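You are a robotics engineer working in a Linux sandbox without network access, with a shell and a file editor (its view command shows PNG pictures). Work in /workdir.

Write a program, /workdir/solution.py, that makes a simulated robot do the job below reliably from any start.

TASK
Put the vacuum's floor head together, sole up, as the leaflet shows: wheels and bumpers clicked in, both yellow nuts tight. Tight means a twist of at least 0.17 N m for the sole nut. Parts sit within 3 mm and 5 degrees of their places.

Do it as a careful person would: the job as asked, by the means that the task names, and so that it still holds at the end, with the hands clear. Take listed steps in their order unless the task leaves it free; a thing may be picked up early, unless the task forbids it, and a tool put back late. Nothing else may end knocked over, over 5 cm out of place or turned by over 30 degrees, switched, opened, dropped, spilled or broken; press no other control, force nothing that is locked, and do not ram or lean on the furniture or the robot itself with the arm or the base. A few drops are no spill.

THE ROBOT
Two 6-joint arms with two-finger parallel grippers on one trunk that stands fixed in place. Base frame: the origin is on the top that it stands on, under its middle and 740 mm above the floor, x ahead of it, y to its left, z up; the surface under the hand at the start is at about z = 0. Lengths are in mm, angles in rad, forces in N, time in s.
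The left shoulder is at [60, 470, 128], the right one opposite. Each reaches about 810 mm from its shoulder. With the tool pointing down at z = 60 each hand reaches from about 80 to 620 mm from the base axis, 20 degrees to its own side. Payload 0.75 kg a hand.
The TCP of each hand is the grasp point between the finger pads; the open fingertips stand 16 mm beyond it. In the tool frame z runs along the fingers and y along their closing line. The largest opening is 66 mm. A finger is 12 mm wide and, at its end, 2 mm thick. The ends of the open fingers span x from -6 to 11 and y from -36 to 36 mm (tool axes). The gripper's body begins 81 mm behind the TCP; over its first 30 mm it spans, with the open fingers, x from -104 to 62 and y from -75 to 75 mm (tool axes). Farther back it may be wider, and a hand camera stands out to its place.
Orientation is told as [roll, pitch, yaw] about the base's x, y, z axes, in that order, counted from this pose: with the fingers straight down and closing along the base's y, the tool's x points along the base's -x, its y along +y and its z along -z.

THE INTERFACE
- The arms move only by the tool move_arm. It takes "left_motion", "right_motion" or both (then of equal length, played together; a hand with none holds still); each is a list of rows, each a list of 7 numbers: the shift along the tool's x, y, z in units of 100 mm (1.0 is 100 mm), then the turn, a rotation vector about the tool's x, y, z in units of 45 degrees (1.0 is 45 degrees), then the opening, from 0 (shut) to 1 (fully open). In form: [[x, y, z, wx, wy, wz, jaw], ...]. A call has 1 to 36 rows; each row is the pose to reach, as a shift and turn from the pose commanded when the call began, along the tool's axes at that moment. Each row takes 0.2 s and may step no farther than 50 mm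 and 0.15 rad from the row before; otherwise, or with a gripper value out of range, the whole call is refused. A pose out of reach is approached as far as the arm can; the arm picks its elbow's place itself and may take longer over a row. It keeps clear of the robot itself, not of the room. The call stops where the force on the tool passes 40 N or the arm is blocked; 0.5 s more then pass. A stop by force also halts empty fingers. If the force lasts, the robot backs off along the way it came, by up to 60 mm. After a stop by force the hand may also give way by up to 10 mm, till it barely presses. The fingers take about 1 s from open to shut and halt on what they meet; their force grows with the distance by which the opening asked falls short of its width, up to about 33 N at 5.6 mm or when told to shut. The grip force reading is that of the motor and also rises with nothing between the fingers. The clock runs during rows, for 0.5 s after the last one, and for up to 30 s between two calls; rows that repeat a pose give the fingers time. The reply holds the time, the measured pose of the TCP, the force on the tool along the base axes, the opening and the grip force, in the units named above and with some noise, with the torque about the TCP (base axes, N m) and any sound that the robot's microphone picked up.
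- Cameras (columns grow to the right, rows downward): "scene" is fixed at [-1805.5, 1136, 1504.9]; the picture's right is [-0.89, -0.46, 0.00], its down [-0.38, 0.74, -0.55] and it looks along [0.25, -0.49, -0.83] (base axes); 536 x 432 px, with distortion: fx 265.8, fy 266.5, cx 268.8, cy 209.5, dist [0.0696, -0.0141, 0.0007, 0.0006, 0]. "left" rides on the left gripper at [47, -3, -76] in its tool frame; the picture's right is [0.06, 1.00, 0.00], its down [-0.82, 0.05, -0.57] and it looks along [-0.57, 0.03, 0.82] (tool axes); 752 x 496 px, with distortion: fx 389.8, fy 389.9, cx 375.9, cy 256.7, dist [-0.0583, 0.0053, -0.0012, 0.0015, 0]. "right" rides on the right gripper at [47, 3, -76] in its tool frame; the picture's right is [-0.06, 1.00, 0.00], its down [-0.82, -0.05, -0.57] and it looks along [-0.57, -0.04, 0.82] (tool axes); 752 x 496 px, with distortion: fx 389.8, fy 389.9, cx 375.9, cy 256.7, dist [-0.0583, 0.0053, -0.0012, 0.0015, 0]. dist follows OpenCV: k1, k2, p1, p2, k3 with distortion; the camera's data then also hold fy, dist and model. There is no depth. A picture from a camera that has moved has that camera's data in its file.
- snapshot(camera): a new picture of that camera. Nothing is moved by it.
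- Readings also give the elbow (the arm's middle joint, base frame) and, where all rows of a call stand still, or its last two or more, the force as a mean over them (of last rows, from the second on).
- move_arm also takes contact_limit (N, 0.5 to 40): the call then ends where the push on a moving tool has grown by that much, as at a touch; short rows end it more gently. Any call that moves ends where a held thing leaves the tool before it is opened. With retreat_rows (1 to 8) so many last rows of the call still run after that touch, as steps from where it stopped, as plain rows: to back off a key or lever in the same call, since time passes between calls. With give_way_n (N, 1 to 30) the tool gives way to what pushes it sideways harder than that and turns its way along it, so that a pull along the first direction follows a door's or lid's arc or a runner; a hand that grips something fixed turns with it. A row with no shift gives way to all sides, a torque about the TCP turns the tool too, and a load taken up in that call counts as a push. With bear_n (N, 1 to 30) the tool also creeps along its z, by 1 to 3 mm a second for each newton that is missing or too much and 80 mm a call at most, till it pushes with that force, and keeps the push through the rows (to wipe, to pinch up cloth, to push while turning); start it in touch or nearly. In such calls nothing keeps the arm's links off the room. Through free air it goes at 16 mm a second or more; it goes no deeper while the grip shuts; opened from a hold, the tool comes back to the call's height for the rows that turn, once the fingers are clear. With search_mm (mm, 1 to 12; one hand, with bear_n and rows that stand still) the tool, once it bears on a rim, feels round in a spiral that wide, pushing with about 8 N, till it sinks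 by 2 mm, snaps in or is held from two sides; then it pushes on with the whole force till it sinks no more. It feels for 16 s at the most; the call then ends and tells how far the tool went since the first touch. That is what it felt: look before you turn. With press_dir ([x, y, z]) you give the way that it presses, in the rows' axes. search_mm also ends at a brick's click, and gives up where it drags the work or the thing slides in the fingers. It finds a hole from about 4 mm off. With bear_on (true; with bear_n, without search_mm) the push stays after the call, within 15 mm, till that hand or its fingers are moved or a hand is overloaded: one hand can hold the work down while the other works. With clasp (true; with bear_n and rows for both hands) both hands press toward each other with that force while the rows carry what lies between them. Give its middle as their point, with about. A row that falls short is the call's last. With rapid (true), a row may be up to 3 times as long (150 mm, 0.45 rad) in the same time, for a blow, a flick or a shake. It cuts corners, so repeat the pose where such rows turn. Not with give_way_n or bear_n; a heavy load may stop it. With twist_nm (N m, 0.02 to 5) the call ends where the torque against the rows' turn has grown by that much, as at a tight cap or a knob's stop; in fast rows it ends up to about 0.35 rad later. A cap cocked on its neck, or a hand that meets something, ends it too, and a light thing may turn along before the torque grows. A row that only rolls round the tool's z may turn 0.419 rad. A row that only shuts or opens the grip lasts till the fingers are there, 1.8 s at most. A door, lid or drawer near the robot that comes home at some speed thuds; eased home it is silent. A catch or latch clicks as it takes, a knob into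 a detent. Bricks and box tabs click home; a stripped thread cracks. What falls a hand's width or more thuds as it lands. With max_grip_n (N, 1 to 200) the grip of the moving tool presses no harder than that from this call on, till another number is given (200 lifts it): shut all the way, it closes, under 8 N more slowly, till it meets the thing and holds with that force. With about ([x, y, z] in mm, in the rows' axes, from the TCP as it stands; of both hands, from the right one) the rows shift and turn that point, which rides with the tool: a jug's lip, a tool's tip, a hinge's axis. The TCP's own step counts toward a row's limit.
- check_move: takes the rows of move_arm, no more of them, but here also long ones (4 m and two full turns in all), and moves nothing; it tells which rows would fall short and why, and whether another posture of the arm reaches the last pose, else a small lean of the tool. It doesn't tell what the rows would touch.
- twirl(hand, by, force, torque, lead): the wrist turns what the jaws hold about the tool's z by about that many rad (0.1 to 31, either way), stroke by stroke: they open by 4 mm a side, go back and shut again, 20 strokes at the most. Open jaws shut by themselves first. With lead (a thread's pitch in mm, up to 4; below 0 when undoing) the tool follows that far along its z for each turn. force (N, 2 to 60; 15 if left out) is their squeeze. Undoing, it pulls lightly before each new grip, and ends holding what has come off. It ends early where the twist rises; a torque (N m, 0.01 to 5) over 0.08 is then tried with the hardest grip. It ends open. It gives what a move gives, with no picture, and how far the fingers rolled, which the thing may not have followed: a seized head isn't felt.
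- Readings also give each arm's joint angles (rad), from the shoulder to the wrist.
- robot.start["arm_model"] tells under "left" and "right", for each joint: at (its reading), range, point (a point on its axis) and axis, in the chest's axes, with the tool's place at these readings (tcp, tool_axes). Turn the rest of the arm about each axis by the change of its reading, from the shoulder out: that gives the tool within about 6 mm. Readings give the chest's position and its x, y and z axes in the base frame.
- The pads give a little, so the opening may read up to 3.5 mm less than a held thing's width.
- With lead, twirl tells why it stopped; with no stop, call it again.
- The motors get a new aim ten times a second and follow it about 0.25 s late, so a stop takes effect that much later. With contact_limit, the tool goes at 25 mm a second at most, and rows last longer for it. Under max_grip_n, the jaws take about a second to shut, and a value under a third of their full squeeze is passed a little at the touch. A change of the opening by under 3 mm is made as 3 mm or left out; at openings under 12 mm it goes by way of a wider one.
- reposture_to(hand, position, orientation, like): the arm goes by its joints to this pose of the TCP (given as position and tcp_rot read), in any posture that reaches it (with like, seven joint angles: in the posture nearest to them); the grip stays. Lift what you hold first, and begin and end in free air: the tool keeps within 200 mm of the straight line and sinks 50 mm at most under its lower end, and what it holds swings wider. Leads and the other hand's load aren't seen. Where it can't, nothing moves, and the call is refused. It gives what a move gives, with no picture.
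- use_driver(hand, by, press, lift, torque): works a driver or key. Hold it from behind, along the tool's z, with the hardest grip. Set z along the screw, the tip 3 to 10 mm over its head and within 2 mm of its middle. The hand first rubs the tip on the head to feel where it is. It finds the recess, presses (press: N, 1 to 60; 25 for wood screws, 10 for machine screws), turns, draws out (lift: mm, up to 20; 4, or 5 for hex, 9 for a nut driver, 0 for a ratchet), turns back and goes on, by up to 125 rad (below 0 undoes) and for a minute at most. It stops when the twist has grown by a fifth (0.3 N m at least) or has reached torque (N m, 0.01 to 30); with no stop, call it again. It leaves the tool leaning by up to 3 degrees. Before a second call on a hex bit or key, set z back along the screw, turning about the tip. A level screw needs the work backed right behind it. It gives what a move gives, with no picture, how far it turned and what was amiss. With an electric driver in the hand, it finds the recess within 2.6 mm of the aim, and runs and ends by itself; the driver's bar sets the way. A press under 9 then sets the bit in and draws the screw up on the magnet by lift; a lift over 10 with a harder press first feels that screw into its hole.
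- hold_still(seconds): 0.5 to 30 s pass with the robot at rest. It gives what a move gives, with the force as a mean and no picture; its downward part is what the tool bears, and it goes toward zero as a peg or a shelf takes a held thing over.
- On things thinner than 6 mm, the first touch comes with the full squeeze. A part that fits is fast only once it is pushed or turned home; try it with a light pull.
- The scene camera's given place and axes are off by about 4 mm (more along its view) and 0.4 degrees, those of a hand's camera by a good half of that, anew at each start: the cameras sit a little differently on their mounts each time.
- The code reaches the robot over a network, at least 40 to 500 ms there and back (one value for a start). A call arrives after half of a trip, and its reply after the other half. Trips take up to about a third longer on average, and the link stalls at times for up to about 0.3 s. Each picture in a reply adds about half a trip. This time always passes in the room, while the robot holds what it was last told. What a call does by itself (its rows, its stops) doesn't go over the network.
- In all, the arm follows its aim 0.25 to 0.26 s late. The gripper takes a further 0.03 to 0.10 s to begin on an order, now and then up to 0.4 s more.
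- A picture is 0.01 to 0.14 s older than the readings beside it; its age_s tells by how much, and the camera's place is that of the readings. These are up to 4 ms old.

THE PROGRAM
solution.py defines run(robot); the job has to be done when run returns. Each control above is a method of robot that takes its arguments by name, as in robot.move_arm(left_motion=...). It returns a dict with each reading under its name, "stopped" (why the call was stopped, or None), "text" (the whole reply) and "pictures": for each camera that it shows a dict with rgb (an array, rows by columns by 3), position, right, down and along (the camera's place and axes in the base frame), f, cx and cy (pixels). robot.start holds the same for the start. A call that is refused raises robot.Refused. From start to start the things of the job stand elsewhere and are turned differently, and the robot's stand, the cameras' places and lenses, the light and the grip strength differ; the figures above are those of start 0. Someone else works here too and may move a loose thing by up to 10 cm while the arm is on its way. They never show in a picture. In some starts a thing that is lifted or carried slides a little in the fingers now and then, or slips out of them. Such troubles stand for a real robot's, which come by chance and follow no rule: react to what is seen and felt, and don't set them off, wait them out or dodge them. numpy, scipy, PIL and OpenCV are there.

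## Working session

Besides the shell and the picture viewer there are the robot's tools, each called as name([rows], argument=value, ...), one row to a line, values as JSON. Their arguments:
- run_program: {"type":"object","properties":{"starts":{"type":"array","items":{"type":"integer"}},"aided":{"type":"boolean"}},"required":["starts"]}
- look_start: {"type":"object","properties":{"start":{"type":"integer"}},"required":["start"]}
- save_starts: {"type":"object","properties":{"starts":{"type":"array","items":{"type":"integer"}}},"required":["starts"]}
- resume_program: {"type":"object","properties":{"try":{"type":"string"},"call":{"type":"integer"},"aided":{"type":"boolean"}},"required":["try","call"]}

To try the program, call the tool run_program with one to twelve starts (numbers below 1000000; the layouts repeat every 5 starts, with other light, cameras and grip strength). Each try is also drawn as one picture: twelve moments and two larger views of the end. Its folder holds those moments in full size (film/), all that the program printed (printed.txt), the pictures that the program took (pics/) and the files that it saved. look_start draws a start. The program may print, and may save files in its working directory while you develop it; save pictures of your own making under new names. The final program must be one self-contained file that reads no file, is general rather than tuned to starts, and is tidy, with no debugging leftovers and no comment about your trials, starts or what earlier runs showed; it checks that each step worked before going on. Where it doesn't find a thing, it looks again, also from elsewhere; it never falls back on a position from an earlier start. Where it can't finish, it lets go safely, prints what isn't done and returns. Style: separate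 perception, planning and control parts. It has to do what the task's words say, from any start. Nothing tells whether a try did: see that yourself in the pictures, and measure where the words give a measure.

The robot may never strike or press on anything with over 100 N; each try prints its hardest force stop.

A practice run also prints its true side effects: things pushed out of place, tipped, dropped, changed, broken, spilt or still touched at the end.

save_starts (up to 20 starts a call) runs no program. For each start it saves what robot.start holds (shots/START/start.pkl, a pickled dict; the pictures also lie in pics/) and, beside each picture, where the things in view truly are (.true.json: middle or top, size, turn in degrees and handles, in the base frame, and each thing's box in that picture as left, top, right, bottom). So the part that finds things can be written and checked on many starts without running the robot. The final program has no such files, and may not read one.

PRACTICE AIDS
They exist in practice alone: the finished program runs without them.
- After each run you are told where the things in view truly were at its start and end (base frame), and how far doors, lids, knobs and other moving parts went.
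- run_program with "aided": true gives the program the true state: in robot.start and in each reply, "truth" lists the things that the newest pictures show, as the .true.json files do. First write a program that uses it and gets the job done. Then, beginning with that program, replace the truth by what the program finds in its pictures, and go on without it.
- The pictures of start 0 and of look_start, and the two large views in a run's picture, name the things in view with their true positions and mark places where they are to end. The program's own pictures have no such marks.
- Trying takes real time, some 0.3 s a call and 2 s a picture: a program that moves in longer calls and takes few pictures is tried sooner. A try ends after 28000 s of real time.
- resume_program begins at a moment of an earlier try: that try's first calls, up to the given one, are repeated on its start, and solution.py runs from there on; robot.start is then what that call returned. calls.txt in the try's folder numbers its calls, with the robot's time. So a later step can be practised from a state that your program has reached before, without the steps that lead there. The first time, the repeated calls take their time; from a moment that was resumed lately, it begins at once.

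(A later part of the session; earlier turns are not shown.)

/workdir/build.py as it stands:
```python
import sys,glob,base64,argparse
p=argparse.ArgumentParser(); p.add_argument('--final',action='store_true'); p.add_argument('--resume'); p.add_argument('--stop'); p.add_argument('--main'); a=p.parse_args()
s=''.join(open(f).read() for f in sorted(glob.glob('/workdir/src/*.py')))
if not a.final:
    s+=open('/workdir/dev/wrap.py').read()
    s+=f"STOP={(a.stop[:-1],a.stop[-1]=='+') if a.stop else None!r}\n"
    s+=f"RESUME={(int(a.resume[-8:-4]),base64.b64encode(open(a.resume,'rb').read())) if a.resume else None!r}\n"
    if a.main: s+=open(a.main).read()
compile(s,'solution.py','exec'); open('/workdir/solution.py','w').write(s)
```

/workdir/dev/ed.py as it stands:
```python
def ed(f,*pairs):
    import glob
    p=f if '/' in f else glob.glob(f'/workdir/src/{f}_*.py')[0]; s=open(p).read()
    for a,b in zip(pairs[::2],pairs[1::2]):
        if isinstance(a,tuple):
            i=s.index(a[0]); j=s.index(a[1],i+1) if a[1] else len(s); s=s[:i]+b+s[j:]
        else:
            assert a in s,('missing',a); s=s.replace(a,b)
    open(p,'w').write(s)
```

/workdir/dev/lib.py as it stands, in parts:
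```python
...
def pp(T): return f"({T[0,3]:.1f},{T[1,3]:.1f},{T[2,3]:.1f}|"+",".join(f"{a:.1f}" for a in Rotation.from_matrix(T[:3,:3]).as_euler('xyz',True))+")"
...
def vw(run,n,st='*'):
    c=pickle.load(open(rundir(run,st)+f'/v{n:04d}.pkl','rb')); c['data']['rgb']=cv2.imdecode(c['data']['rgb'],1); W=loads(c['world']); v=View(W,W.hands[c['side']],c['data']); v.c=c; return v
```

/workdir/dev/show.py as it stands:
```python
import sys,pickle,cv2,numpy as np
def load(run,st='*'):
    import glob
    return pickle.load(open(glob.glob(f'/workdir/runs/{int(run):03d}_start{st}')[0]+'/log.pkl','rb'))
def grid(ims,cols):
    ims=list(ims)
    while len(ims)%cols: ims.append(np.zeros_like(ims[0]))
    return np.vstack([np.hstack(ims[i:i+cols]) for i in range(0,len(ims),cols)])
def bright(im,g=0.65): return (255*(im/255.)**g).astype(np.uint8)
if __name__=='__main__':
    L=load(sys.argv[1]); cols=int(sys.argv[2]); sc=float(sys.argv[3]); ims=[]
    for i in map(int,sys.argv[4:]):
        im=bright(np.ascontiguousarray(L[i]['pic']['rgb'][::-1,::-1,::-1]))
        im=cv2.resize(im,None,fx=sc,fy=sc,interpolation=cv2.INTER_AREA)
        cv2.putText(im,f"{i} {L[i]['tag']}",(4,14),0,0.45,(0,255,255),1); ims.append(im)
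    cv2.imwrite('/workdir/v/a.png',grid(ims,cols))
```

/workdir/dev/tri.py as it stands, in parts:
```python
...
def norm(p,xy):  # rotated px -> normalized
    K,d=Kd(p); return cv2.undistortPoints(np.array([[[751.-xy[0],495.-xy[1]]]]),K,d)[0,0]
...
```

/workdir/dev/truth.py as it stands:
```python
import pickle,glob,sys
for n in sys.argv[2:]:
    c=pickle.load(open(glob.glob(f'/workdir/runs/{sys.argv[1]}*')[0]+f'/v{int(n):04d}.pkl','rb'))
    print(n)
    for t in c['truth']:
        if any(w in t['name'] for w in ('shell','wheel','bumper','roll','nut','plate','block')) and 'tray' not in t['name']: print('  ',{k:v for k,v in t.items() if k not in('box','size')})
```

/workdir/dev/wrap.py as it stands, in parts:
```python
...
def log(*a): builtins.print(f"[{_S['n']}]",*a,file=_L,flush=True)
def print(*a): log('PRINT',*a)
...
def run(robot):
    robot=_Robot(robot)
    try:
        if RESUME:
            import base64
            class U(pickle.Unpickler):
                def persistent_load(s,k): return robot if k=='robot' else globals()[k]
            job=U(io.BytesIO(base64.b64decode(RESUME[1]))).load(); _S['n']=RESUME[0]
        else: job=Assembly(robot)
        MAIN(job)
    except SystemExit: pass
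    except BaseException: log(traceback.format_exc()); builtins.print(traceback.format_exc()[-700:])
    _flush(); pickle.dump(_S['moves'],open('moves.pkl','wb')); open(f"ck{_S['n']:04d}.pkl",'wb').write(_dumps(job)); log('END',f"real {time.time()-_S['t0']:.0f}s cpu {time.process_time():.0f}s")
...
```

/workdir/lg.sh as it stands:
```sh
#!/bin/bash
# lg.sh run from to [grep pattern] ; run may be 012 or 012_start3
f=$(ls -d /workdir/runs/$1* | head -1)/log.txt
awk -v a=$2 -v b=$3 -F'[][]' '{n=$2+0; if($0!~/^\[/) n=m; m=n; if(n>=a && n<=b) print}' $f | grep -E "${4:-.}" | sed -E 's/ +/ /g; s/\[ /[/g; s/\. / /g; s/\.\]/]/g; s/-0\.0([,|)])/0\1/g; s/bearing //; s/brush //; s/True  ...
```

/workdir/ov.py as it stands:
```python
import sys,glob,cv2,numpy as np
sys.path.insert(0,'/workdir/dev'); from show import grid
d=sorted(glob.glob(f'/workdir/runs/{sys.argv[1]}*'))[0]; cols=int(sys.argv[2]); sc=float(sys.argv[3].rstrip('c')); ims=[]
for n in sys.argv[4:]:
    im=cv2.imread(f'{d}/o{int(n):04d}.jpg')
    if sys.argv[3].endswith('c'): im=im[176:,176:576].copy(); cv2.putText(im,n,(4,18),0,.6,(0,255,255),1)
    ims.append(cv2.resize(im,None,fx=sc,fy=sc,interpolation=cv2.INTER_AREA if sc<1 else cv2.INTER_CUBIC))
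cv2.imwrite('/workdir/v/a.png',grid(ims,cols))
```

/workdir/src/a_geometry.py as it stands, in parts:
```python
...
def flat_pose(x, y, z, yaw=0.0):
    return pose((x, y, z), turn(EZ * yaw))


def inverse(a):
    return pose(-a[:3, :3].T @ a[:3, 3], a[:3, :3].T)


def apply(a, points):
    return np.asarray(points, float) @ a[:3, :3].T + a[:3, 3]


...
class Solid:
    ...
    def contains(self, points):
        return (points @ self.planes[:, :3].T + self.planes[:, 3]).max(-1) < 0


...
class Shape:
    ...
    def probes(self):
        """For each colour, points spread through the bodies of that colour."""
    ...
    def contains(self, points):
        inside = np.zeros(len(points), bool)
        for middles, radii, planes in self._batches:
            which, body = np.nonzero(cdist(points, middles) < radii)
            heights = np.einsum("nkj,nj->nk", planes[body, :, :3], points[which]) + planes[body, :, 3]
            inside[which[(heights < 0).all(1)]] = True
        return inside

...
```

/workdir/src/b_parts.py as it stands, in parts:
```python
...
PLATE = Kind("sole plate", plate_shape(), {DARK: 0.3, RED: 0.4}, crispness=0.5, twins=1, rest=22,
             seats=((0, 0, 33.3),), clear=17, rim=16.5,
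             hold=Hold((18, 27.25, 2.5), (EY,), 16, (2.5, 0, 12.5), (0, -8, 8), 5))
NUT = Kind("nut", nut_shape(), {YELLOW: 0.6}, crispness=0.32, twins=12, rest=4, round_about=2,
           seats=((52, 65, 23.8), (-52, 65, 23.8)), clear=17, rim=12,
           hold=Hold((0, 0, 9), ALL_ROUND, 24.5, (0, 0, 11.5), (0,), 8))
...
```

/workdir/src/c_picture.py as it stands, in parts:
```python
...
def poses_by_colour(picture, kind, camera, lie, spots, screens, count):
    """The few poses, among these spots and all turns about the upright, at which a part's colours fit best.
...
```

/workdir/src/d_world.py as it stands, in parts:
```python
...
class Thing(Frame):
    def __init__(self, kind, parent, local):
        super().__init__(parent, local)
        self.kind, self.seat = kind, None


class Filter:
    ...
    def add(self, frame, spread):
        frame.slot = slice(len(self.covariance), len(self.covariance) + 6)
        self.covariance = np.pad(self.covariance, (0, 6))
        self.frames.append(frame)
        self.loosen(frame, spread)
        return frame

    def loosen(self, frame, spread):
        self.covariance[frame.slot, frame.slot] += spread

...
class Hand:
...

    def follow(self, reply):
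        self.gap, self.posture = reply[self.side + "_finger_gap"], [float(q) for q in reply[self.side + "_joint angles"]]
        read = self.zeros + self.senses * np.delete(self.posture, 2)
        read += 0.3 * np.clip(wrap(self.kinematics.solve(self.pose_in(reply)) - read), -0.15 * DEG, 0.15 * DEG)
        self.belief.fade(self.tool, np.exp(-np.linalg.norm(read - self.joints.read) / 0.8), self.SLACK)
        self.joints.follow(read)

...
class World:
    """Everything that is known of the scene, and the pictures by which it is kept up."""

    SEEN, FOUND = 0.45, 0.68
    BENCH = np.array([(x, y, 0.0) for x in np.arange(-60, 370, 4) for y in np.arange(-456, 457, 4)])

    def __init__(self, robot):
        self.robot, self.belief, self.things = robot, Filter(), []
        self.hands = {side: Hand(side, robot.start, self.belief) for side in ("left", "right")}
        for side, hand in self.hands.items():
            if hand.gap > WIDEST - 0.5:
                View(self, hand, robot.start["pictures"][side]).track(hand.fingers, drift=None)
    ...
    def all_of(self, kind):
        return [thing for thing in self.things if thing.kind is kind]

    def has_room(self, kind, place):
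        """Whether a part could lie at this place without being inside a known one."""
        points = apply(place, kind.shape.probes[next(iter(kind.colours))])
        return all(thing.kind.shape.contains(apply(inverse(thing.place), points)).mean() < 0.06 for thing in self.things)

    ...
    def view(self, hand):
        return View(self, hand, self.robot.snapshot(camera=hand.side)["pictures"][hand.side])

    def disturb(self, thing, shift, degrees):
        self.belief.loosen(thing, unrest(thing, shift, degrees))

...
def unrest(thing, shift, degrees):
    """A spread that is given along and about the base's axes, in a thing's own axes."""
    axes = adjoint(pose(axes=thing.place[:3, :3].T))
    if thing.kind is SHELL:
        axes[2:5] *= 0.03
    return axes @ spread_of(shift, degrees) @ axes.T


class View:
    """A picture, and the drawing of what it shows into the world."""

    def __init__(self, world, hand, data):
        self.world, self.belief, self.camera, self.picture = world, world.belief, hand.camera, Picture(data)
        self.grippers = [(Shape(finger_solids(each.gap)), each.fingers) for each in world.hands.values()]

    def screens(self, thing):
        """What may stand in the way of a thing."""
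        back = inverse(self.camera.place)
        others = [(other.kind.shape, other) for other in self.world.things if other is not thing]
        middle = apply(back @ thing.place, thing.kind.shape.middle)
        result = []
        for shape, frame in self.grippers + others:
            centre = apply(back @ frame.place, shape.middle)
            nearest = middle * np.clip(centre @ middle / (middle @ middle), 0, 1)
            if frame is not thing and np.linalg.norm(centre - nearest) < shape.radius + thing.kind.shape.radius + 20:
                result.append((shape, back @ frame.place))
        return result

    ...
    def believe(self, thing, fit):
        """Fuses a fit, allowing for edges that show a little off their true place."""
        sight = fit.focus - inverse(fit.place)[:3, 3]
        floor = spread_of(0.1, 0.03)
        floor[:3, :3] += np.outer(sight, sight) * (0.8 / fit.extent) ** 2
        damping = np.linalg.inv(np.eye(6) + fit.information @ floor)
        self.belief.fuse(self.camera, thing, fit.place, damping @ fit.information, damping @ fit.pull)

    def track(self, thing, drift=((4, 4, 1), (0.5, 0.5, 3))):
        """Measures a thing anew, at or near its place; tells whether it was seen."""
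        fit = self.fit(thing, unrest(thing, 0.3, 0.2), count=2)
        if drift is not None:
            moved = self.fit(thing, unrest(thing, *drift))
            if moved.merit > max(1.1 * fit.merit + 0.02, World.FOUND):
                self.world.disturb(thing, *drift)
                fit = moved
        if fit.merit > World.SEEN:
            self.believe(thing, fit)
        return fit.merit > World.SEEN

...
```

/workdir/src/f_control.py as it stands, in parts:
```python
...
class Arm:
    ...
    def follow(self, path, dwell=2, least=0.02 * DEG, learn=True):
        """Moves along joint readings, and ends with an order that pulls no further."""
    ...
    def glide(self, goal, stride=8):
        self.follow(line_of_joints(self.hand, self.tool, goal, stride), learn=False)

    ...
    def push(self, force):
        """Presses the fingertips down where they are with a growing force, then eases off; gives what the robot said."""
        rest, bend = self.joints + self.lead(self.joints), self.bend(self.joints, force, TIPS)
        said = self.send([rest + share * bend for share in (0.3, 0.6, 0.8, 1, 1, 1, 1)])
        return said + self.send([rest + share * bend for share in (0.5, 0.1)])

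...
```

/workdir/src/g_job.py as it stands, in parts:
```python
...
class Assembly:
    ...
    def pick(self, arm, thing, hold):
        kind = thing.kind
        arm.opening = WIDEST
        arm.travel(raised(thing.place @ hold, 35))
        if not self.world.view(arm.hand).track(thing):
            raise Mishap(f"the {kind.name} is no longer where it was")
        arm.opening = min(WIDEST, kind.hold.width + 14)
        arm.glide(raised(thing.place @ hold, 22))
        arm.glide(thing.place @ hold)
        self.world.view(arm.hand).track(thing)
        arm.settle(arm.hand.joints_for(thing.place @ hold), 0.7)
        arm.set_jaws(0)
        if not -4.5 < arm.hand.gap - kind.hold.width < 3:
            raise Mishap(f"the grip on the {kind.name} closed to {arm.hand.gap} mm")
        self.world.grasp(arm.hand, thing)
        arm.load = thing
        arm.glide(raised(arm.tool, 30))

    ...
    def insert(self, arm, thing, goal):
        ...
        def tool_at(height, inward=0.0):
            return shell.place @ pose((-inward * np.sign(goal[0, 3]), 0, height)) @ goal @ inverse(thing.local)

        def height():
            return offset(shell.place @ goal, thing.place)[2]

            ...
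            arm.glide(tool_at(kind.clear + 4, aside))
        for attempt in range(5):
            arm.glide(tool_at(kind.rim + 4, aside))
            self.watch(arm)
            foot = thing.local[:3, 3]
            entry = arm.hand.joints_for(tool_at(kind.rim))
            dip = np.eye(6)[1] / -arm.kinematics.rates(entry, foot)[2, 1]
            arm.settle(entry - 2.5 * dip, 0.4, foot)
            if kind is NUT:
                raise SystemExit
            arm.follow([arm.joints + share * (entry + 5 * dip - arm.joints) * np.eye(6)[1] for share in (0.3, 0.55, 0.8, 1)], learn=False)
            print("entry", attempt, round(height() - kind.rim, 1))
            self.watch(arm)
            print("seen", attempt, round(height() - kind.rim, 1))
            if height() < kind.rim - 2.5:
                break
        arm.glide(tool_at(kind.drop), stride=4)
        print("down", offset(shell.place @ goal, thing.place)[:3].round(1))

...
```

```bash
cd /workdir && sed -i 's/builtins.print(traceback.format_exc()\[-700:\])/builtins.print(traceback.format_exc()[-160:])/' dev/wrap.py; ./lg.sh 014 154 400 'PRINT (entry|seen|down|RES)|FIT|choose|heard|check|move . 7 .*gap 0' 150 | sed 's/Tz.*gap [0-9.]* [0-9.]*//'; ./lg.sh 014 360 400 'track|move' 170
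```

```text
[154] === FIT wheel (109, 65, 24.5) real 41s [-0.92 0.68 -0.68 2.28 0.46 -4.21] [0.68 0.82 -0.46 -2.43 0.48 0.85]
[156] choose wheel [1.53 1.72 1.96 2.27 2.28 2.89] ('left', np.float64(1.53), '(-5.0,0.0,8.4|180.0,-16.0,0.0)', '(109.0,65.0,24.5|0.0,0.0,0.0)')
[181] PRINT entry 0 -1.1
[182] PRINT seen 0 -1.1
[191] PRINT entry 1 -2.9
[192] PRINT seen 1 -2.8
[193] PRINT down [-0.1 0.4 2.6]
[197] PRINT RESULT wheel [0.5 0.6 1.8 -0.2 1.3 0.2]
[205] move r 7 t=435 [193.9 -113.2 67.6] F [2 5 0]  
[206] move r 7 t=438 [194 -112.4 62.1] F [0 2 -2]  
[207] move r 7 t=440 [193.6 -113.1 61.4] F [2 6 8]  
[209] move r 7 t=443 [193.5 -113.2 61.3] F [6 15 14]  
[211] move r 7 t=446 [193.1 -114.4 61.1] F [3 7 14]  
[213] move r 7 t=450 [192.4 -115.4 61.4] F [3 8 14]  
[215] move r 7 t=453 [191.6 -116.9 61.1] F [4 10 21]  heard: snap
[219] === FIT wheel (-109, 65, 24.5) real 159s [-0.87 0.71 -0.72 2.25 0.52 -4.17] [0.74 0.93 -0.61 -2.54 0.55 0.9 ]
[223] choose wheel [0.25 0.26 0.46 0.49 0.51 0.74] ('left', np.float64(0.25), '(-3.8,0,9.1|-179.9,-8.0,0)', '(-109.0,65.0,24.5|-0.1,0.0,180.0)')
[241] PRINT entry 0 -4.3
[242] PRINT seen 0 -4.3
[243] PRINT down [-0.7 0 2.6]
[247] PRINT RESULT wheel [-0.3 0.1 1.4 -0.1 -0.8 -0.4]
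[253] move l 7 t=517 [190.3 103.5 65.9] F [0 1 -1]  
[255] move l 7 t=521 [190.4 104.2 60.4] F [-2 3 -2]  
[256] move l 7 t=523 [189.8 105.3 59.6] F [-0 -0 6]  
[258] move l 7 t=526 [189.9 106.2 59.5] F [3 -10 14]  
[260] move l 7 t=530 [189.8 107 59.6] F [4 -13 18]  
[262] move l 7 t=533 [189.7 107.6 59.5] F [5 -13 19]  
[263] move l 2 t=534 [190 108 59.8] F [-2 8 -2]  heard: snap
[266] === FIT bumper (-105, -38, 7.5) real 238s [-0.86 0.7 -0.73 2.3 0.56 -4.15] [0.72 0.92 -0.59 -2.53 0.53 0.91]
[268] choose bumper [1.28 1.43 1.93 2.05 3.18 4.8 ] ('left', np.float64(1.28), '(0.0,-4.1,30.0|180.0,-8.0,90.0)', '(-105.0,-38.0,7.5|0.0,0.0,180.0)')
[287] PRINT entry 0 -1.5
[288] PRINT seen 0 -1.6
[294] PRINT entry 1 -1.9
[295] PRINT seen 1 -1.9
[304] PRINT entry 2 -5.0
[305] PRINT seen 2 -5.0
[306] PRINT down [-0.5 -0.3 6.9]
[310] PRINT RESULT bumper [0.1 -0.3 0.5 0 0.2 0.4]
[316] move l 7 t=622 [85.7 96.8 52.4] F [1 -6 1]  
[318] move l 7 t=626 [85.3 96.5 50.5] F [-0 -5 10]  
[320] move l 7 t=629 [85.6 96.9 50.3] F [1 -6 12]  
[322] move l 7 t=632 [85.8 97.8 49.3] F [1 -12 17]  heard: snap
[326] === FIT bumper (105, -38, 7.5) real 342s [-0.87 0.67 -0.69 2.31 0.57 -4.19] [0.74 0.93 -0.6 -2.53 0.52 0.91]
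[330] choose bumper [1.53 1.88 1.97 2.91 3.04 3.07] ('right', np.float64(1.53), '(0.0,4.1,30.0|180.0,-8.0,-90.0)', '(105.0,-38.0,7.5|0.0,0.0,0.0)')
[353] PRINT entry 0 -1.4
[354] PRINT seen 0 -1.6
[362] PRINT entry 1 -3.2
[363] PRINT seen 1 -2.9
[364] PRINT down [-0.8 -0.2 7.6]
[368] PRINT RESULT bumper [0.1 0.4 1.2 0.2 0 -0.6]
[374] move r 7 t=720 [88 -109.4 55.9] F [-1 -3 -1]  
[376] move r 7 t=725 [88.3 -108.6 52.8] F [0 10 7]  
[378] move r 7 t=728 [88.4 -108.8 52.7] F [-2 6 10]  
[380] move r 7 t=731 [88.1 -109.1 52.5] F [1 11 14]  
[382] move r 7 t=735 [88 -109.2 52.4] F [1 12 16]  
[384] move r 7 t=738 [87.9 -110.8 51.6] F [2 12 22]  heard: snap
[388] === FIT sole plate (0, 0, 33.3) real 449s [-0.92 0.71 -0.74 2.3 0.58 -4.19] [0.77 0.9 -0.51 -2.54 0.51 0.98]
[390] choose sole plate [0.13 0.32 0.39] ('right', np.float64(0.13), '(15.5,27.2,15.0|180.0,0.0,0.0)', '(0.0,0.0,33.3|0.0,0.0,0.0)')
[360] move r 4 t=696 [89.3 -109.5 64.4] F [-1 1 -1] Tz -0.05 gap 46.8 33.2 
[361] move r 4 t=698 [89.6 -110.1 64.3] F [-0 -2 -4] Tz -0.02 gap 46.8 33.1 
[362] move r 7 t=700 [89.1 -111.2 58.2] F [0 -0 -2] Tz 0.04 gap 46.8 32.8 
[363] track shell [1.13, 1.13] (123.9,-6.8,0|0,0.0,-88.8) d [0.21 -0.26 -0.34 -0.07 -0.02 -0.03]
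[363] track bumper [1.4, 1.4] (-0.7,0.2,31.0|-171.9,-0.1,-90.0) d [-0.03 0 0.01 0.02 0.04 0.01]
[364] move r 7 t=704 [89.4 -110.2 50.7] F [-0 1 -1] Tz -0.05 gap 46.8 32.7 
[365] move r 2 t=705 [89.8 -110.1 50.6] F [2 6 1] Tz 0.0 gap 55.8 0.0 
[366] move r 9 t=708 [89.4 -111.1 79.9] F [1 7 -1] Tz 0.07 gap 55.8 0.1 
[367] move r 2 t=709 [89.6 -110.7 80 ] F [1 6 0] Tz 0.09 gap 65.8 0.1 
[368] track shell [1.08, 1.08] (123.6,-6.6,0|0,0.0,-88.8) d [-0.35 -0.38 0.13 -0.02 0.09 0.03]
[368] track bumper [1.03, 1.23] (105.1,-37.6,8.7|0.2,0.1,-0.6) d [0.82 0.59 -6.37 0.33 -0.22 -0.53]
[371] move r 16 t=715 [86.6 -110.2 72.4] F [-1 -2 -3] Tz 0.07 gap 65.8 0.1 
[372] track shell [1.1, 1.1] (123.6,-6.7,0|0,0.0,-88.8) d [-0.09 -0.41 0.19 -0.16 0.26 0.09]
[373] move r 2 t=718 [87.3 -110.3 72.9] F [2 1 0] Tz -0.04 gap 0.0 26.4 
[374] move r 7 t=720 [88 -109.4 55.9] F [-1 -3 -1] Tz 0.0 gap 0.0 25.8 
[375] move r 6 t=722 [88.3 -108.4 52.9] F [0 4 3] Tz 0.05 gap 0.0 26.1 
[376] move r 7 t=725 [88.3 -108.6 52.8] F [0 10 7] Tz 0.01 gap 0.0 25.8 
[377] move r 2 t=726 [88.4 -108.6 52.9] F [-0 -4 -1] Tz 0.03 gap 0.0 25.8 
[378] move r 7 t=728 [88.4 -108.8 52.7] F [-2 6 10] Tz -0.01 gap 0.0 25.6 
[379] move r 2 t=729 [88.4 -108.9 52.9] F [-0 1 -0] Tz 0.03 gap 0.0 26.3 
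[380] move r 7 t=731 [88.1 -109.1 52.5] F [1 11 14] Tz 0.04 gap 0.0 25.8 
[381] move r 2 t=733 [88.2 -109 52.9] F [0 3 -0] Tz 0.07 gap 0.0 25.8 
[382] move r 7 t=735 [88 -109.2 52.4] F [1 12 16] Tz 0.07 gap 0.0 25.6 
[383] move r 2 t=736 [88 -109.2 52.9] F [-1 -4 -3] Tz 0.02 gap 0.0 25.8 
[384] move r 7 t=738 [87.9 -110.8 51.6] F [2 12 22] Tz 0.1 gap 0.0 25.6 heard: snap
[385] move r 2 t=739 [87.9 -111.7 51.8] F [-1 -8 -4] Tz 0.05 gap 0.0 26.2 
[386] move r 8 t=742 [87.5 -112.7 77 ] F [-0 -7 -4] Tz 0.08 gap 0.0 25.7 
[387] move r 2 t=744 [87.5 -112 77.5] F [1 3 -2] Tz 0.06 gap 66.0 0.0 
[388] track shell [1.05, 1.13] (123.7,-7.0,0|0,0.0,-88.8) d [0.83 -0.35 0.08 -0.05 0.06 0.1 ]
[388] track bumper [1.14, 1.17] (105.2,-37.7,7.5|0.1,-0.2,-0.7) d [0.39 -0.33 -1.14 -0.02 -0.17 -0.06]
[392] move r 29 t=753 [175.8 -245.1 75.7] F [1 4 -1] Tz 0.03 gap 66.0 0.0 
[393] track sole plate [0.66, 0.8] (158.3,-277.5,19.7|0.7,1.4,-0.1) d [-3.53 -2.26 -2.27 0.22 1.27 0.14]
[394] move r 7 t=756 [171.8 -248.2 59.6] F [-2 1 -1] Tz 0.01 gap 30.0 0.0 
[395] move r 8 t=758 [172.2 -247.9 36.9] F [2 4 -2] Tz -0.01 gap 30.0 0.0 
[396] track sole plate [0.86, 0.88] (158.5,-277.4,19.5|0.5,1.8,-0.2) d [0.23 0.07 -0.15 -0.21 0.63 -0.09]
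[397] move r 4 t=761 [171.9 -249.5 36.4] F [2 2 -1] Tz 0.01 gap 30.0 0.1 
[398] move r 4 t=762 [172.1 -249 36 ] F [0 -1 -4] Tz -0.04 gap 30.0 0.0 
[399] move r 4 t=764 [172.4 -248.4 36.4] F [2 1 -3] Tz -0.02 gap 30.0 0.1 
[400] move r 2 t=765 [172.7 -248.5 36.5] F [3 1 1] Tz -0.06 gap 16.1 33.0 
```

```bash
cd /workdir && python3 ov.py 014 2 0.9 $(ls runs/014_start0/o*.jpg | sed 's/.*o0*//; s/.jpg//' | tail -4)
```

```text
(no output)
```

View /workdir/v/a.png

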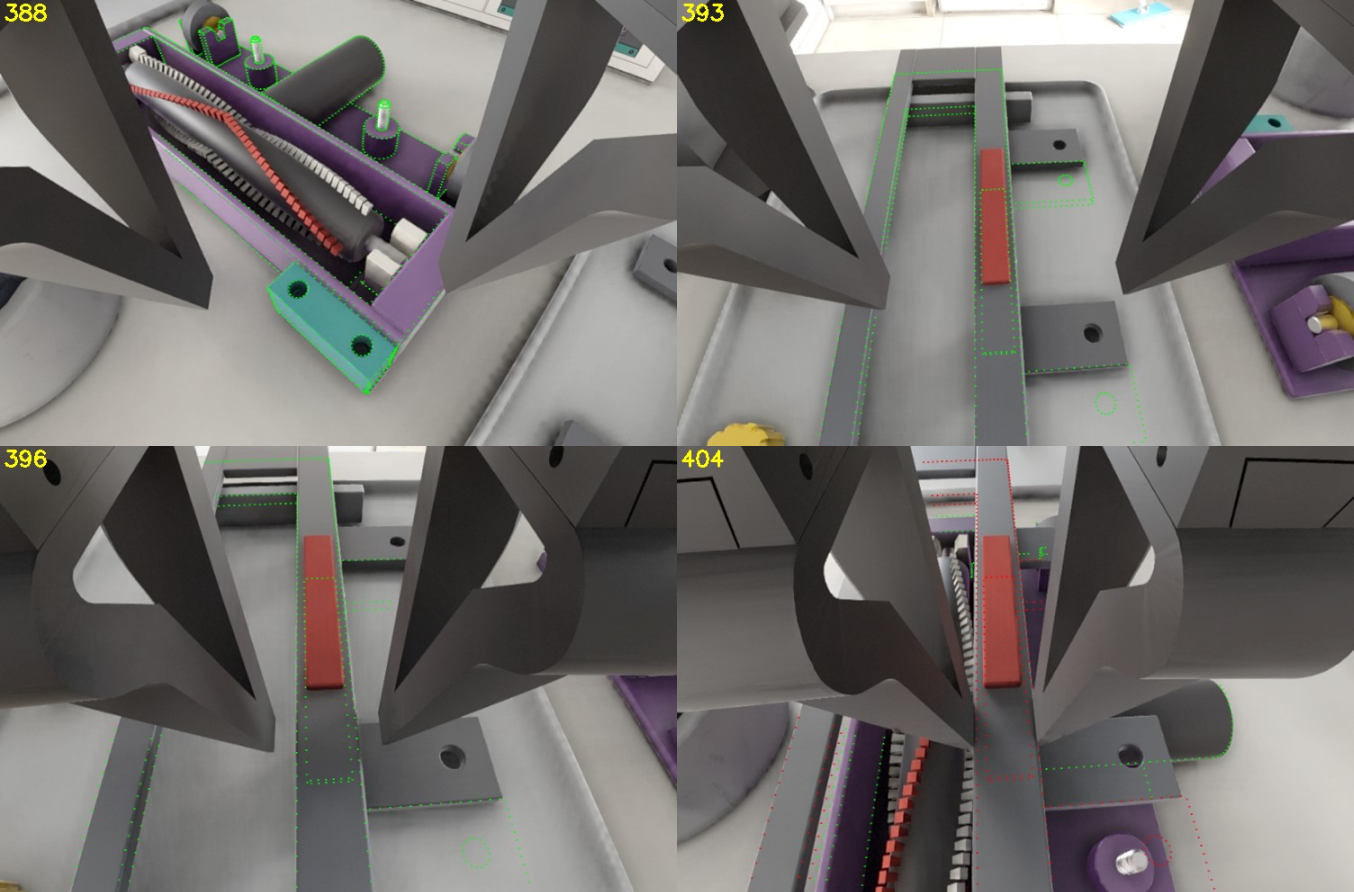

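```bash
cd /workdir && python3 dev/truth.py 014 333 388 393 396 | grep -E "^[0-9]|plate" | cut -c1-150; ./lg.sh 012 0 40 'plate' 200
```

```text
333
   {'name': 'sole plate', 'centre': [164.0, -252.0, 19.0], 'yaw': 0.0, 'tilt': 0, 'foot_top_z': [8.0, 30.0]}
388
   {'name': 'sole plate', 'centre': [164.0, -252.0, 19.0], 'yaw': 0.0, 'tilt': 0, 'foot_top_z': [8.0, 30.0]}
393
   {'name': 'sole plate', 'centre': [134.0, -254.0, 17.0], 'yaw': 0.0, 'tilt': 2, 'foot_top_z': [2.0, 31.0]}
396
   {'name': 'sole plate', 'centre': [134.0, -254.0, 17.0], 'yaw': 0.0, 'tilt': 2, 'foot_top_z': [2.0, 31.0]}
[13] discover sole plate [1.05, 0.63, 0.84, 0.09, 0.05, 0.14] ['(160.2,-276.1,21.1|0.3,0.0,0.2)'] 8.7s
[16] track sole plate [1.04, 1.05] (160.1,-276.5,20.7|0.4,-0.1,0.3) d [0.18 0.18 -0.55 0.1 -0.13 0.14]
[19] track sole plate [1.13, 1.14] (160.0,-276.5,20.8|0.6,0.1,0.3) d [-0.02 0.02 0.12 0.12 0.27 -0.06]
[23] track sole plate [0.72, 0.75] (160.2,-276.4,20.8|0.6,0.1,0.2) d [0.35 0.07 -0.06 0.01 -0.01 0.05]
[26] track sole plate [0.82, 0.82] (161.1,-276.6,21.3|0.5,0.3,-0.1) d [0.35 -0.08 0.74 -0.11 0.19 0.07]
```

```bash
cd /workdir && cat > /tmp/e.py <<'E'
exec(open('/workdir/dev/ed.py').read())
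ed('d',("    def track(self",None),'''    def track(self, thing, drift=((4, 4, 1), (0.5, 0.5, 3)), search=False):
        """Measures a thing anew; tells whether it was seen.

        It is sought at its place, then within the drift and, with search, as far off as someone may have moved it."""
        fit, doubt, anew = self.fit(thing, unrest(thing, 0.3, 0.2), count=2), None, None
        if drift is not None:
            moved = self.fit(thing, unrest(thing, *drift))
            if moved.merit > max(1.1 * fit.merit + 0.02, World.FOUND):
                fit, doubt = moved, drift
        if search and (fit.merit < World.SURE or doubt):
            spots = World.BENCH[np.linalg.norm(World.BENCH[:, :2] - thing.place[:2, 3], axis=1) < 115]
            for moved, place in self.sightings(thing, [flat_pose(0, 0, thing.kind.rest)], spots, 5)[:1]:
                if moved.merit > max(1.1 * fit.merit + 0.02, World.FOUND):
                    fit, doubt, anew = moved, None, place
        if anew is not None:
            self.world.put(thing, anew)
        elif doubt:
            self.world.disturb(thing, *doubt)
        if fit.merit > World.SEEN:
            self.believe(thing, fit)
        return fit.merit > World.SEEN

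    def sightings(self, thing, lies, spots, count):
        """Where else a thing might lie, the likeliest first: each a fit and the guess that it began with."""
        kind, back = thing.kind, inverse(self.camera.place)
        fingers = [(shape, back @ frame.place) for shape, frame in self.grippers]
        for other in self.world.all_of(kind):
            if other is not thing:
                spots = spots[np.linalg.norm(spots[:, :2] - other.place[:2, 3], axis=1) > 16]
        found = []
        for lie in lies:
            for place in poses_by_colour(self.picture, kind, self.camera.place, lie, spots, fingers, count):
                double = Thing(kind, None, place, thing)
                fit = self.fit(double, vagueness(double), count=2)
                if fit.merit > World.FOUND and self.world.has_room(thing, self.camera.place @ fit.place):
                    found.append((fit, place))
        return sorted(found, key=lambda item: -item[0].merit)

    def discover(self, kind, wanted=1, lies=None):
        """Looks for parts of a kind that the world doesn't know of, and adds them."""
        found = []
        for fit, place in self.sightings(Thing(kind, None, None), lies or [flat_pose(0, 0, kind.rest)], World.BENCH, 3 + 3 * wanted):
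            thing = Thing(kind, None, place)
            if len(found) < wanted and self.world.has_room(thing, self.camera.place @ fit.place):
                self.world.put(thing, place)
                self.believe(thing, fit)
                found.append(thing)
        return found
''',
'''    def __init__(self, kind, parent, local):
        super().__init__(parent, local)
        self.kind, self.seat = kind, None
''','''    """A part, or a double that stands for one at a place that is only being tried."""

    def __init__(self, kind, parent, local, original=None):
        super().__init__(parent, local)
        self.kind, self.seat, self.original = kind, None, original
''',
"for other in self.world.things if other is not thing]\n        middle","for other in self.world.things if other not in (thing, getattr(thing, 'original', None))]\n        middle",
"SEEN, FOUND = 0.45, 0.68","SEEN, FOUND, SURE = 0.45, 0.68, 0.95",
("    def has_room(","    def follow(self, reply):\n        for hand"),'''    def has_room(self, thing, place):
        """Whether a part could lie at this place without being inside another one."""
        points = apply(place, thing.kind.shape.probes[next(iter(thing.kind.colours))])
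        return all(other.kind.shape.contains(apply(inverse(other.place), points)).mean() < 0.06
                   for other in self.things if other is not thing)

    def put(self, thing, place):
        """Takes a thing to lie at about this place, whatever was known of it."""
        if thing not in self.things:
            self.things.append(self.belief.add(thing, 0))
        thing.parent, thing.local = None, place
        self.belief.covariance[thing.slot] = self.belief.covariance[:, thing.slot] = 0
        self.belief.loosen(thing, vagueness(thing))

''',
"class View:",'''def vagueness(thing):
    """The spread of a place that was found by colour alone."""
    return unrest(thing, (6, 6, 2.5), (2, 2, max(4, 300 / thing.kind.shape.radius)))


class View:''')
ed('g','if not self.world.view(arm.hand).track(thing):','if not self.world.view(arm.hand).track(thing, search=True):',
"            if kind is NUT:\n                raise SystemExit\n","",
"        arm.glide(tool_at(kind.drop), stride=4)\n","        arm.glide(tool_at(kind.drop), stride=4)\n",
'''            print("seen", attempt, round(height() - kind.rim, 1))
''','''            print("seen", attempt, round(height() - kind.rim, 1))
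            if kind is NUT:
                raise SystemExit
''')
E
python3 /tmp/e.py && cat > /tmp/t.py <<'E'
exec(open('/workdir/dev/lib.py').read())
v=vw(14,393); t=v.world.all_of(PLATE)[0]; t0=time.time()
print([(round(f.merit,2),pp(v.camera.place@f.place)) for f,p in v.sightings(t,[flat_pose(0,0,22)],World.BENCH[np.linalg.norm(World.BENCH[:, :2] - t.place[:2, 3], axis=1) < 115],5)],time.time()-t0)
print(v.track(t,search=True),pp(t.place),time.time()-t0)
E
python3 /tmp/t.py; python3 build.py --resume runs/014_start0/ck0388.pkl
```

```text
[(np.float64(1.23), '(132.2,-277.4,19.6|0.4,2.0,-0.2)')] 1.803184986114502
True (132.2,-277.5,19.8|0.4,2.0,-0.2) 3.7854080200195312
```

resume_program(try="014_start0", call=388, aided=true)

```text
start 0: the program ran to its end; ended at 837 s after 51 calls; force stops 0; side effects: head lock is still touched; picture: runs/015_start0/film.png
truly, at the start (base frame, mm): floor head shell middle [162.0, -5.0, 18.0], turned -88.0 degrees; brush roll middle [141.0, 234.0, 26.0], turned 3.0 degrees; sole plate middle [164.0, -252.0, 19.0], turned 0.0 degrees; rubber bumper middle [247.0, 318.0, 16.0], turned -87.0 degrees; floor head leaflet middle [464.0, 52.0, 133.0], turned -85.0 degrees; yellow tea towel middle [454.0, 401.0, 28.0], its own corners [[438.0, 371.0, 1.0], [396.0, 317.0, 8.0], [480.0, 339.0, 1.0], [473.0, 569.0, 1.0]], 21% lying open; sole plate tray middle [164.0, -271.0, 11.0], turned -90.0 degrees; brush roll tray middle [139.0, 278.0, 15.0], turned -87.0 degrees; orange t-shirt middle [424.0, -354.0, 35.0], its own corners (two of the hem, then the upper outer ends) [[322.0, -374.0, 2.0], [415.0, -390.0, 2.0], [498.0, -423.0, 3.0], [388.0, -259.0, 1.0]], the middle of its top edge [527.0, -322.0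, 9.0], 23% lying open
truly, at the end (base frame, mm): floor head shell middle [160.0, -8.0, 18.0], turned -89.0 degrees; bearing block middle [128.0, -116.0, 19.0], turned 91.0 degrees; brush roll middle [125.0, -8.0, 22.0], turned -89.0 degrees; sole plate middle [148.0, -8.0, 31.0], turned -88.0 degrees; rear wheel middle [192.0, -117.0, 25.0], turned 91.0 degrees; sole nut middle [144.0, -339.0, 11.0], turned 90.0 degrees; rubber bumper middle [89.0, -115.0, 20.0], turned -89.0 degrees; sole nut middle [191.0, -60.0, 39.0], turned 121.0 degrees; rubber bumper middle [85.0, 95.0, 20.0], turned -88.0 degrees; brush roll tray middle [138.0, 279.0, 15.0], turned -87.0 degrees; sole plate tray middle [164.0, -271.0, 11.0], turned -90.0 degrees; yellow tea towel middle [454.0, 401.0, 28.0], its own corners [[438.0, 371.0, 1.0], [396.0, 317.0, 8.0], [480.0, 339.0, 1.0], [473.0, 569.0, 1.0]], 21% lying open; floor head leaflet middle [464.0, 52.0, 133.0], turned -85.0 degrees; orange t-shirt middle [424.0, -354.0, 35.0], its own corners (two of the hem, then the upper outer ends) [[322.0, -374.0, 2.0], [415.0, -390.0, 2.0], [498.0, -423.0, 3.0], [388.0, -259.0, 1.0]], the middle of its top edge [527.0, -322.0, 9.0], 23% lying open; hook tray middle [363.0, -67.0, -314.0], turned -90.0 degrees; roller tray middle [363.0, 117.0, -314.0], turned -90.0 degrees
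```

```bash
cd /workdir && ./lg.sh 015 388 460 'PRINT|FIT|choose|heard|check|track' 170; ./lg.sh 015 434 460 'move' 170;  python3 ov.py 015 3 1.1c $(ls runs/015_start0/o*.jpg | sed 's/.*o0*//; s/.jpg//' | tail -9 | sed '4d;5d;7d'); python3 dev/truth.py 015 439 | grep -E "nut|plate"
```

```text
[388] === FIT sole plate (0, 0, 33.3) real 315s [-0.92 0.71 -0.74 2.3 0.58 -4.19] [0.77 0.9 -0.51 -2.54 0.51 0.98]
[390] choose sole plate [0.13 0.32 0.39] ('right', np.float64(0.13), '(15.5,27.2,15.0|180.0,0.0,0.0)', '(0.0,0.0,33.3|0.0,0.0,0.0)')
[393] track sole plate [0.64, 0.76, 1.23, 1.02, 0.06, 0.12, 0.08] (132.1,-277.6,19.4|0.4,2.0,-0.1) d [-29.49 -2.41 -2.28 -0.08 1.71 0.14]
[396] track sole plate [1.22, 1.22] (132.2,-277.5,19.5|0.4,2.0,-0.2) d [0.06 0.07 0.1 0 0.06 -0.23]
[401] track shell [0.88, 0.94] (123.6,-7.3,0|0,0.0,-88.8) d [0.76 -1.02 0.34 -0.06 -0.01 -0.25]
[401] track sole plate [0.55, 0.55] (-16.3,27.5,15.4|-180.0,0.1,0.5) d [-0.53 0.51 0.27 0.42 -0.26 -0.3 ]
[403] track shell [0.94, 0.96] (123.5,-7.4,0|0,0.0,-88.8) d [0.14 -0.32 -0.23 0.1 0.06 -0 ]
[403] track sole plate [0.54, 0.54] (-16.3,27.5,15.4|-180.0,0.1,0.5) d [-0 -0 0 -0.01 -0 0.01]
[408] PRINT entry 0 -4.5
[409] track shell [1.08, 1.14] (123.6,-7.5,0|0,0.0,-88.8) d [0.31 0.41 -0.46 0.02 -0.03 0.08]
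[409] track sole plate [0.52, 0.53] (-16.4,27.5,15.4|-180.0,0.1,0.5) d [0 -0.02 -0.02 0.03 -0.02 0 ]
[409] PRINT seen 0 -4.0
[410] PRINT down [-0.2 -0.4 0.9]
[414] track shell [1.15, 1.16] (123.9,-7.4,0|0,0.0,-88.7) d [-0.06 0.28 0.35 -0.1 -0.03 0.05]
[414] track sole plate [1.19, 1.2] (0.2,-0.4,33.1|0.7,0.6,0.4) d [0.41 0.04 -0.87 0.76 0.71 0.26]
[414] PRINT RESULT sole plate [0.2 -0.4 -0.2 0.7 0.6 0.4]
[414] === FIT nut (52, 65, 23.8) real 368s [-0.91 0.72 -0.76 2.3 0.59 -4.18] [0.76 0.9 -0.51 -2.55 0.5 0.95]
[416] choose nut [0 0 0.01 0.01 0.02 0.02] ('right', np.float64(0.0), '(0.0,0.0,20.5|-180.0,0.0,-150.0)', '(52.0,65.0,23.8|0.0,0.0,120.0)')
[419] track nut [0.96, 1.07] (223.2,-339.1,2.8|0.4,-1.1,-0.9) d [0.5 0.62 0.37 0.39 -0.66 -0.19]
[422] track nut [0.92, 1.01] (223.5,-338.9,2.5|0.3,-1.2,-0.6) d [0.44 0.62 -0.36 -0.24 0.01 0.25]
[428] track shell [1.24, 1.24] (124.0,-7.7,0|0,0.0,-88.8) d [0.84 -0.32 -0.28 -0.25 -0.26 -0.04]
[428] track nut [1.18, 1.25] (-0.5,0.2,22.3|179.7,-1.8,-151.5) d [0.41 -0.17 -0.47 -0.29 1.68 1.34]
[430] track shell [1.2, 1.22] (124.0,-7.7,0|0,0.0,-88.7) d [-0.28 -0.07 0.17 -0.11 0.01 0.01]
[430] track nut [1.22, 1.21] (-0.5,0.2,22.5|179.8,-2.1,-151.9) d [0.05 0.04 -0.22 0.04 0.29 0.35]
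[438] PRINT entry 0 -6.5
[439] track shell [1.11, 1.15] (123.9,-7.7,0|0,0.0,-88.8) d [0.25 -0.48 -0.28 -0.11 -0.09 -0.27]
[439] track nut [1.16, 1.2] (-0.6,0.2,22.6|179.8,-2.0,-151.8) d [0.04 0.06 -0.04 0.08 -0.04 -0.06]
[439] PRINT seen 0 -6.2
[434] move r 4 t=830 [187.6 -56.3 66.1] F [0 4 -1] Tz -0.01 gap 23.8 33.3 
[435] move r 4 t=831 [187.2 -57.8 65.4] F [-2 -4 -4] Tz -0.08 gap 23.8 33.1 
[436] move r 4 t=833 [187.3 -57.4 65.7] F [-1 -3 -3] Tz 0.04 gap 23.8 32.6 
[437] move r 4 t=834 [187.1 -58.2 65 ] F [0 -2 -3] Tz 0.02 gap 23.8 32.7 
[438] move r 7 t=837 [186.6 -59.3 56.1] F [-2 -5 -4] Tz 0.03 gap 23.8 33.0 
   {'name': 'sole plate', 'centre': [148.0, -8.0, 31.0], 'yaw': -88.0, 'tilt': 0, 'foot_top_z': [20.0, 42.0]}
   {'name': 'sole nut', 'centre': [144.0, -339.0, 11.0], 'yaw': 90.0, 'tilt': 0, 'foot_top_z': [4.0, 18.0]}
   {'name': 'sole nut', 'centre': [191.0, -60.0, 39.0], 'yaw': 121.0, 'tilt': 0, 'foot_top_z': [32.0, 46.0]}
```

View /workdir/v/a.png

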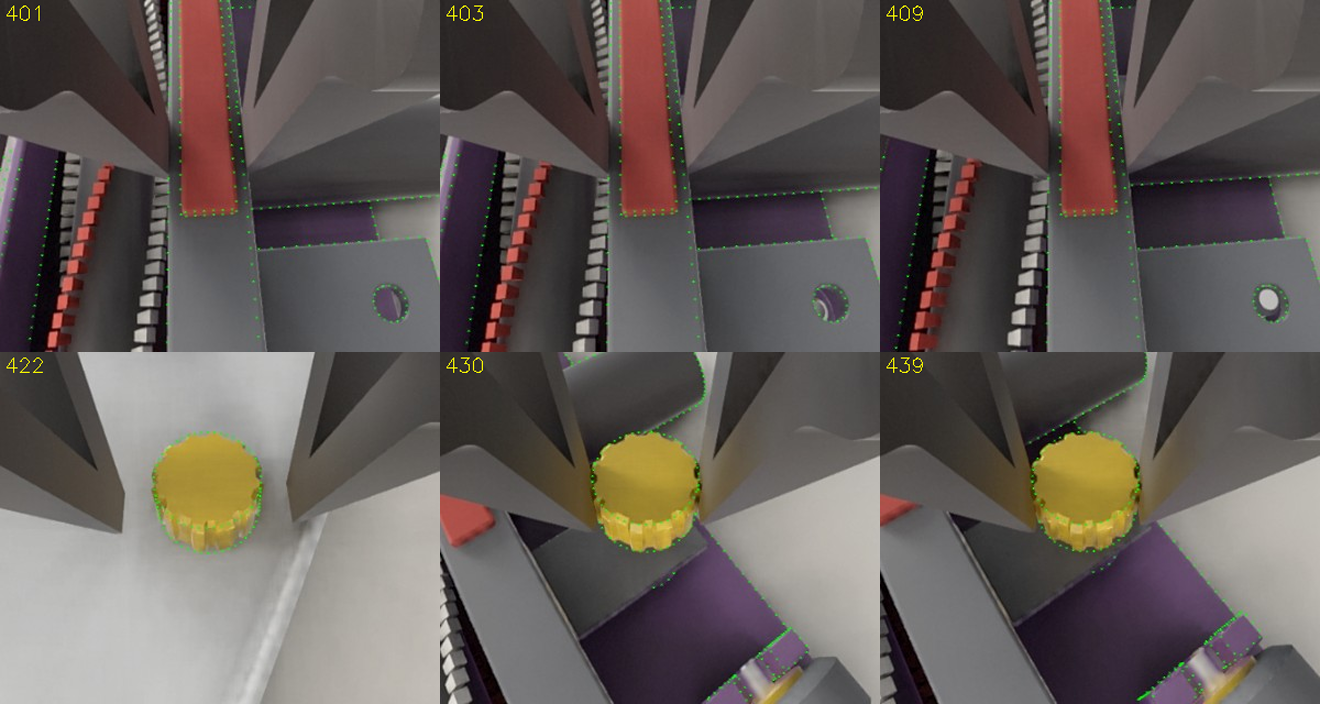

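```bash
cd /workdir && cat > dev/m1.py <<'E'
def tr(r):
    log('TRUTH',[(t['name'][-5:],t['centre'],t['yaw'],t['tilt']) for t in r.get('truth',[]) if ('nut' in t['name'] and t['centre'][1]>-200) or 'shell' in t['name']])
def MAIN(job):
    arm=job.arms['right']; R=job.robot
    tr(R.snapshot(camera='right'))
    arm.push(5); tr(R.hold_still(seconds=0.5))
    for k in range(2):
        r=R.twirl(hand='right',by=3.14,lead=2,torque=0.25); tr(r); job.world.follow(r)
    for k in range(4):
        r=R.twirl(hand='right',by=6.28,lead=2,torque=0.25); tr(r); job.world.follow(r)
        if 'twist' in r['text'] or r['stopped']: break
    v=job.world.view(arm.hand); v.track(job.world.shell)
E
python3 build.py --resume runs/015_start0/ck0439.pkl --main dev/m1.py; python3 - <<'E'
import pickle
c=pickle.load(open('/workdir/runs/015_start0/v0439.pkl','rb'))
for t in c['truth']: print(t['name'],t.get('size'),end='; ')
E
```

```text
floor head shell [260.0, 159.0, 36.0]; bearing block [12.0, 24.0, 29.0]; brush roll [224.0, 31.0, 31.0]; sole plate [260.0, 107.0, 22.0]; rear wheel [32.0, 36.0, 36.0]; sole nut [25.0, 25.0, 14.0]; rubber bumper [48.0, 14.0, 24.0]; sole nut [25.0, 25.0, 14.0]; rubber bumper [48.0, 14.0, 24.0]; brush roll tray [170.0, 290.0, 29.0]; sole plate tray [190.0, 290.0, 22.0]; yellow tea towel None; floor head leaflet [420.0, 193.0, 265.0]; orange t-shirt None; hook tray [170.0, 300.0, 12.0]; roller tray [170.0, 300.0, 12.0]; 
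```

resume_program(try="015_start0", call=439, aided=true)

```text
start 0: the program ran to its end; ended at 842 s after 4 calls; force stops 0; side effects: head lock is still touched; picture: runs/016_start0/film.png
truly, at the start (base frame, mm): floor head shell middle [162.0, -5.0, 18.0], turned -88.0 degrees; brush roll middle [141.0, 234.0, 26.0], turned 3.0 degrees; sole plate middle [164.0, -252.0, 19.0], turned 0.0 degrees; rubber bumper middle [247.0, 318.0, 16.0], turned -87.0 degrees; floor head leaflet middle [464.0, 52.0, 133.0], turned -85.0 degrees; yellow tea towel middle [454.0, 401.0, 28.0], its own corners [[438.0, 371.0, 1.0], [396.0, 317.0, 8.0], [480.0, 339.0, 1.0], [473.0, 569.0, 1.0]], 21% lying open; sole plate tray middle [164.0, -271.0, 11.0], turned -90.0 degrees; brush roll tray middle [139.0, 278.0, 15.0], turned -87.0 degrees; orange t-shirt middle [424.0, -354.0, 35.0], its own corners (two of the hem, then the upper outer ends) [[322.0, -374.0, 2.0], [415.0, -390.0, 2.0], [498.0, -423.0, 3.0], [388.0, -259.0, 1.0]], the middle of its top edge [527.0, -322.0, 9.0], 23% lying open
truly, at the end (base frame, mm): floor head shell middle [160.0, -9.0, 18.0], turned -89.0 degrees; bearing block middle [123.0, 97.0, 19.0], turned -89.0 degrees; brush roll middle [125.0, -9.0, 22.0], turned -89.0 degrees; sole plate middle [148.0, -9.0, 31.0], turned -89.0 degrees; rear wheel middle [191.0, -117.0, 25.0], turned 91.0 degrees; rubber bumper middle [88.0, -115.0, 20.0], turned -90.0 degrees; sole nut middle [190.0, -60.0, 38.0], turned 121.0 degrees; rubber bumper middle [85.0, 95.0, 20.0], turned -89.0 degrees; brush roll tray middle [138.0, 279.0, 15.0], turned -87.0 degrees; sole plate tray middle [164.0, -271.0, 11.0], turned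 -90.0 degrees; yellow tea towel middle [454.0, 401.0, 28.0], its own corners [[438.0, 371.0, 1.0], [396.0, 317.0, 8.0], [480.0, 339.0, 1.0], [473.0, 569.0, 1.0]], 21% lying open; floor head leaflet middle [464.0, 52.0, 133.0], turned -85.0 degrees; orange t-shirt middle [424.0, -354.0, 35.0], its own corners (two of the hem, then the upper outer ends) [[322.0, -374.0, 2.0], [415.0, -390.0, 2.0], [498.0, -423.0, 3.0], [388.0, -259.0, 1.0]], the middle of its top edge [527.0, -322.0, 9.0], 23% lying open; hook tray middle [363.0, -67.0, -314.0], turned -90.0 degrees; roller tray middle [363.0, 117.0, -314.0], turned -90.0 degrees
d') or [x for x in k if x.endswith('_motion')][0][:-7]
                          ~~~~~~~~~~~~~~~~~~~~~~~~~~~~~~~~~~~~~~~^^^
IndexError: list index out of range
```

```bash
cd /workdir && ./lg.sh 016 439 480 . 420; grep -A30 '^439' runs/016_start0/calls.txt | tr '\n' ';'
```

```text
[440] TRUTH [('shell', [160.0, -8.0, 18.0], -89.0, 0), ('e nut', [191.0, -60.0, 39.0], 121.0, 0)]
[441] move r 7 t=840 [186.3 -59.5 55.5] F [-0 3 1] Tz 0.01 gap 23.8 32.5 
[442] move r 2 t=841 [186.2 -59.7 55.4] F [-2 -6 -4] Tz 0.02 gap 23.8 33.2 
[443] Traceback (most recent call last):
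 File "solution.py", line 1541, in run
 MAIN(job)
 ~~~~^^^^^
 File "solution.py", line 1553, in MAIN
 arm.push(5); tr(R.hold_still(seconds=0.5))
 ~~~~~~~~~~~~^^^^^^^^^^^^^
 File "solution.py", line 1475, in call
 side=k.get('hand') or [x for x in k if x.endswith('_motion')][0][:-7]
 ~~~~~~~~~~~~~~~~~~~~~~~~~~~~~~~~~~~~~~~^^^
IndexError: list index out of range
[443] END real 84s cpu 1s
439 837.0 s snapshot;440 837.4 s snapshot;441 839.7 s move_arm;442 840.9 s move_arm;443 842.2 s hold_still;
```

```bash
cd /workdir && sed -i "s/side=k.get('hand') or \[x for x in k if x.endswith('_motion')\]\[0\]\[:-7\]/side=_S['side']=k.get('hand') or ([x[:-7] for x in k if x.endswith('_motion')]+[_S.get('side','right')])[0]/" dev/wrap.py && python3 build.py --resume runs/015_start0/ck0439.pkl --main dev/m1.py
```

```text
(no output)
```

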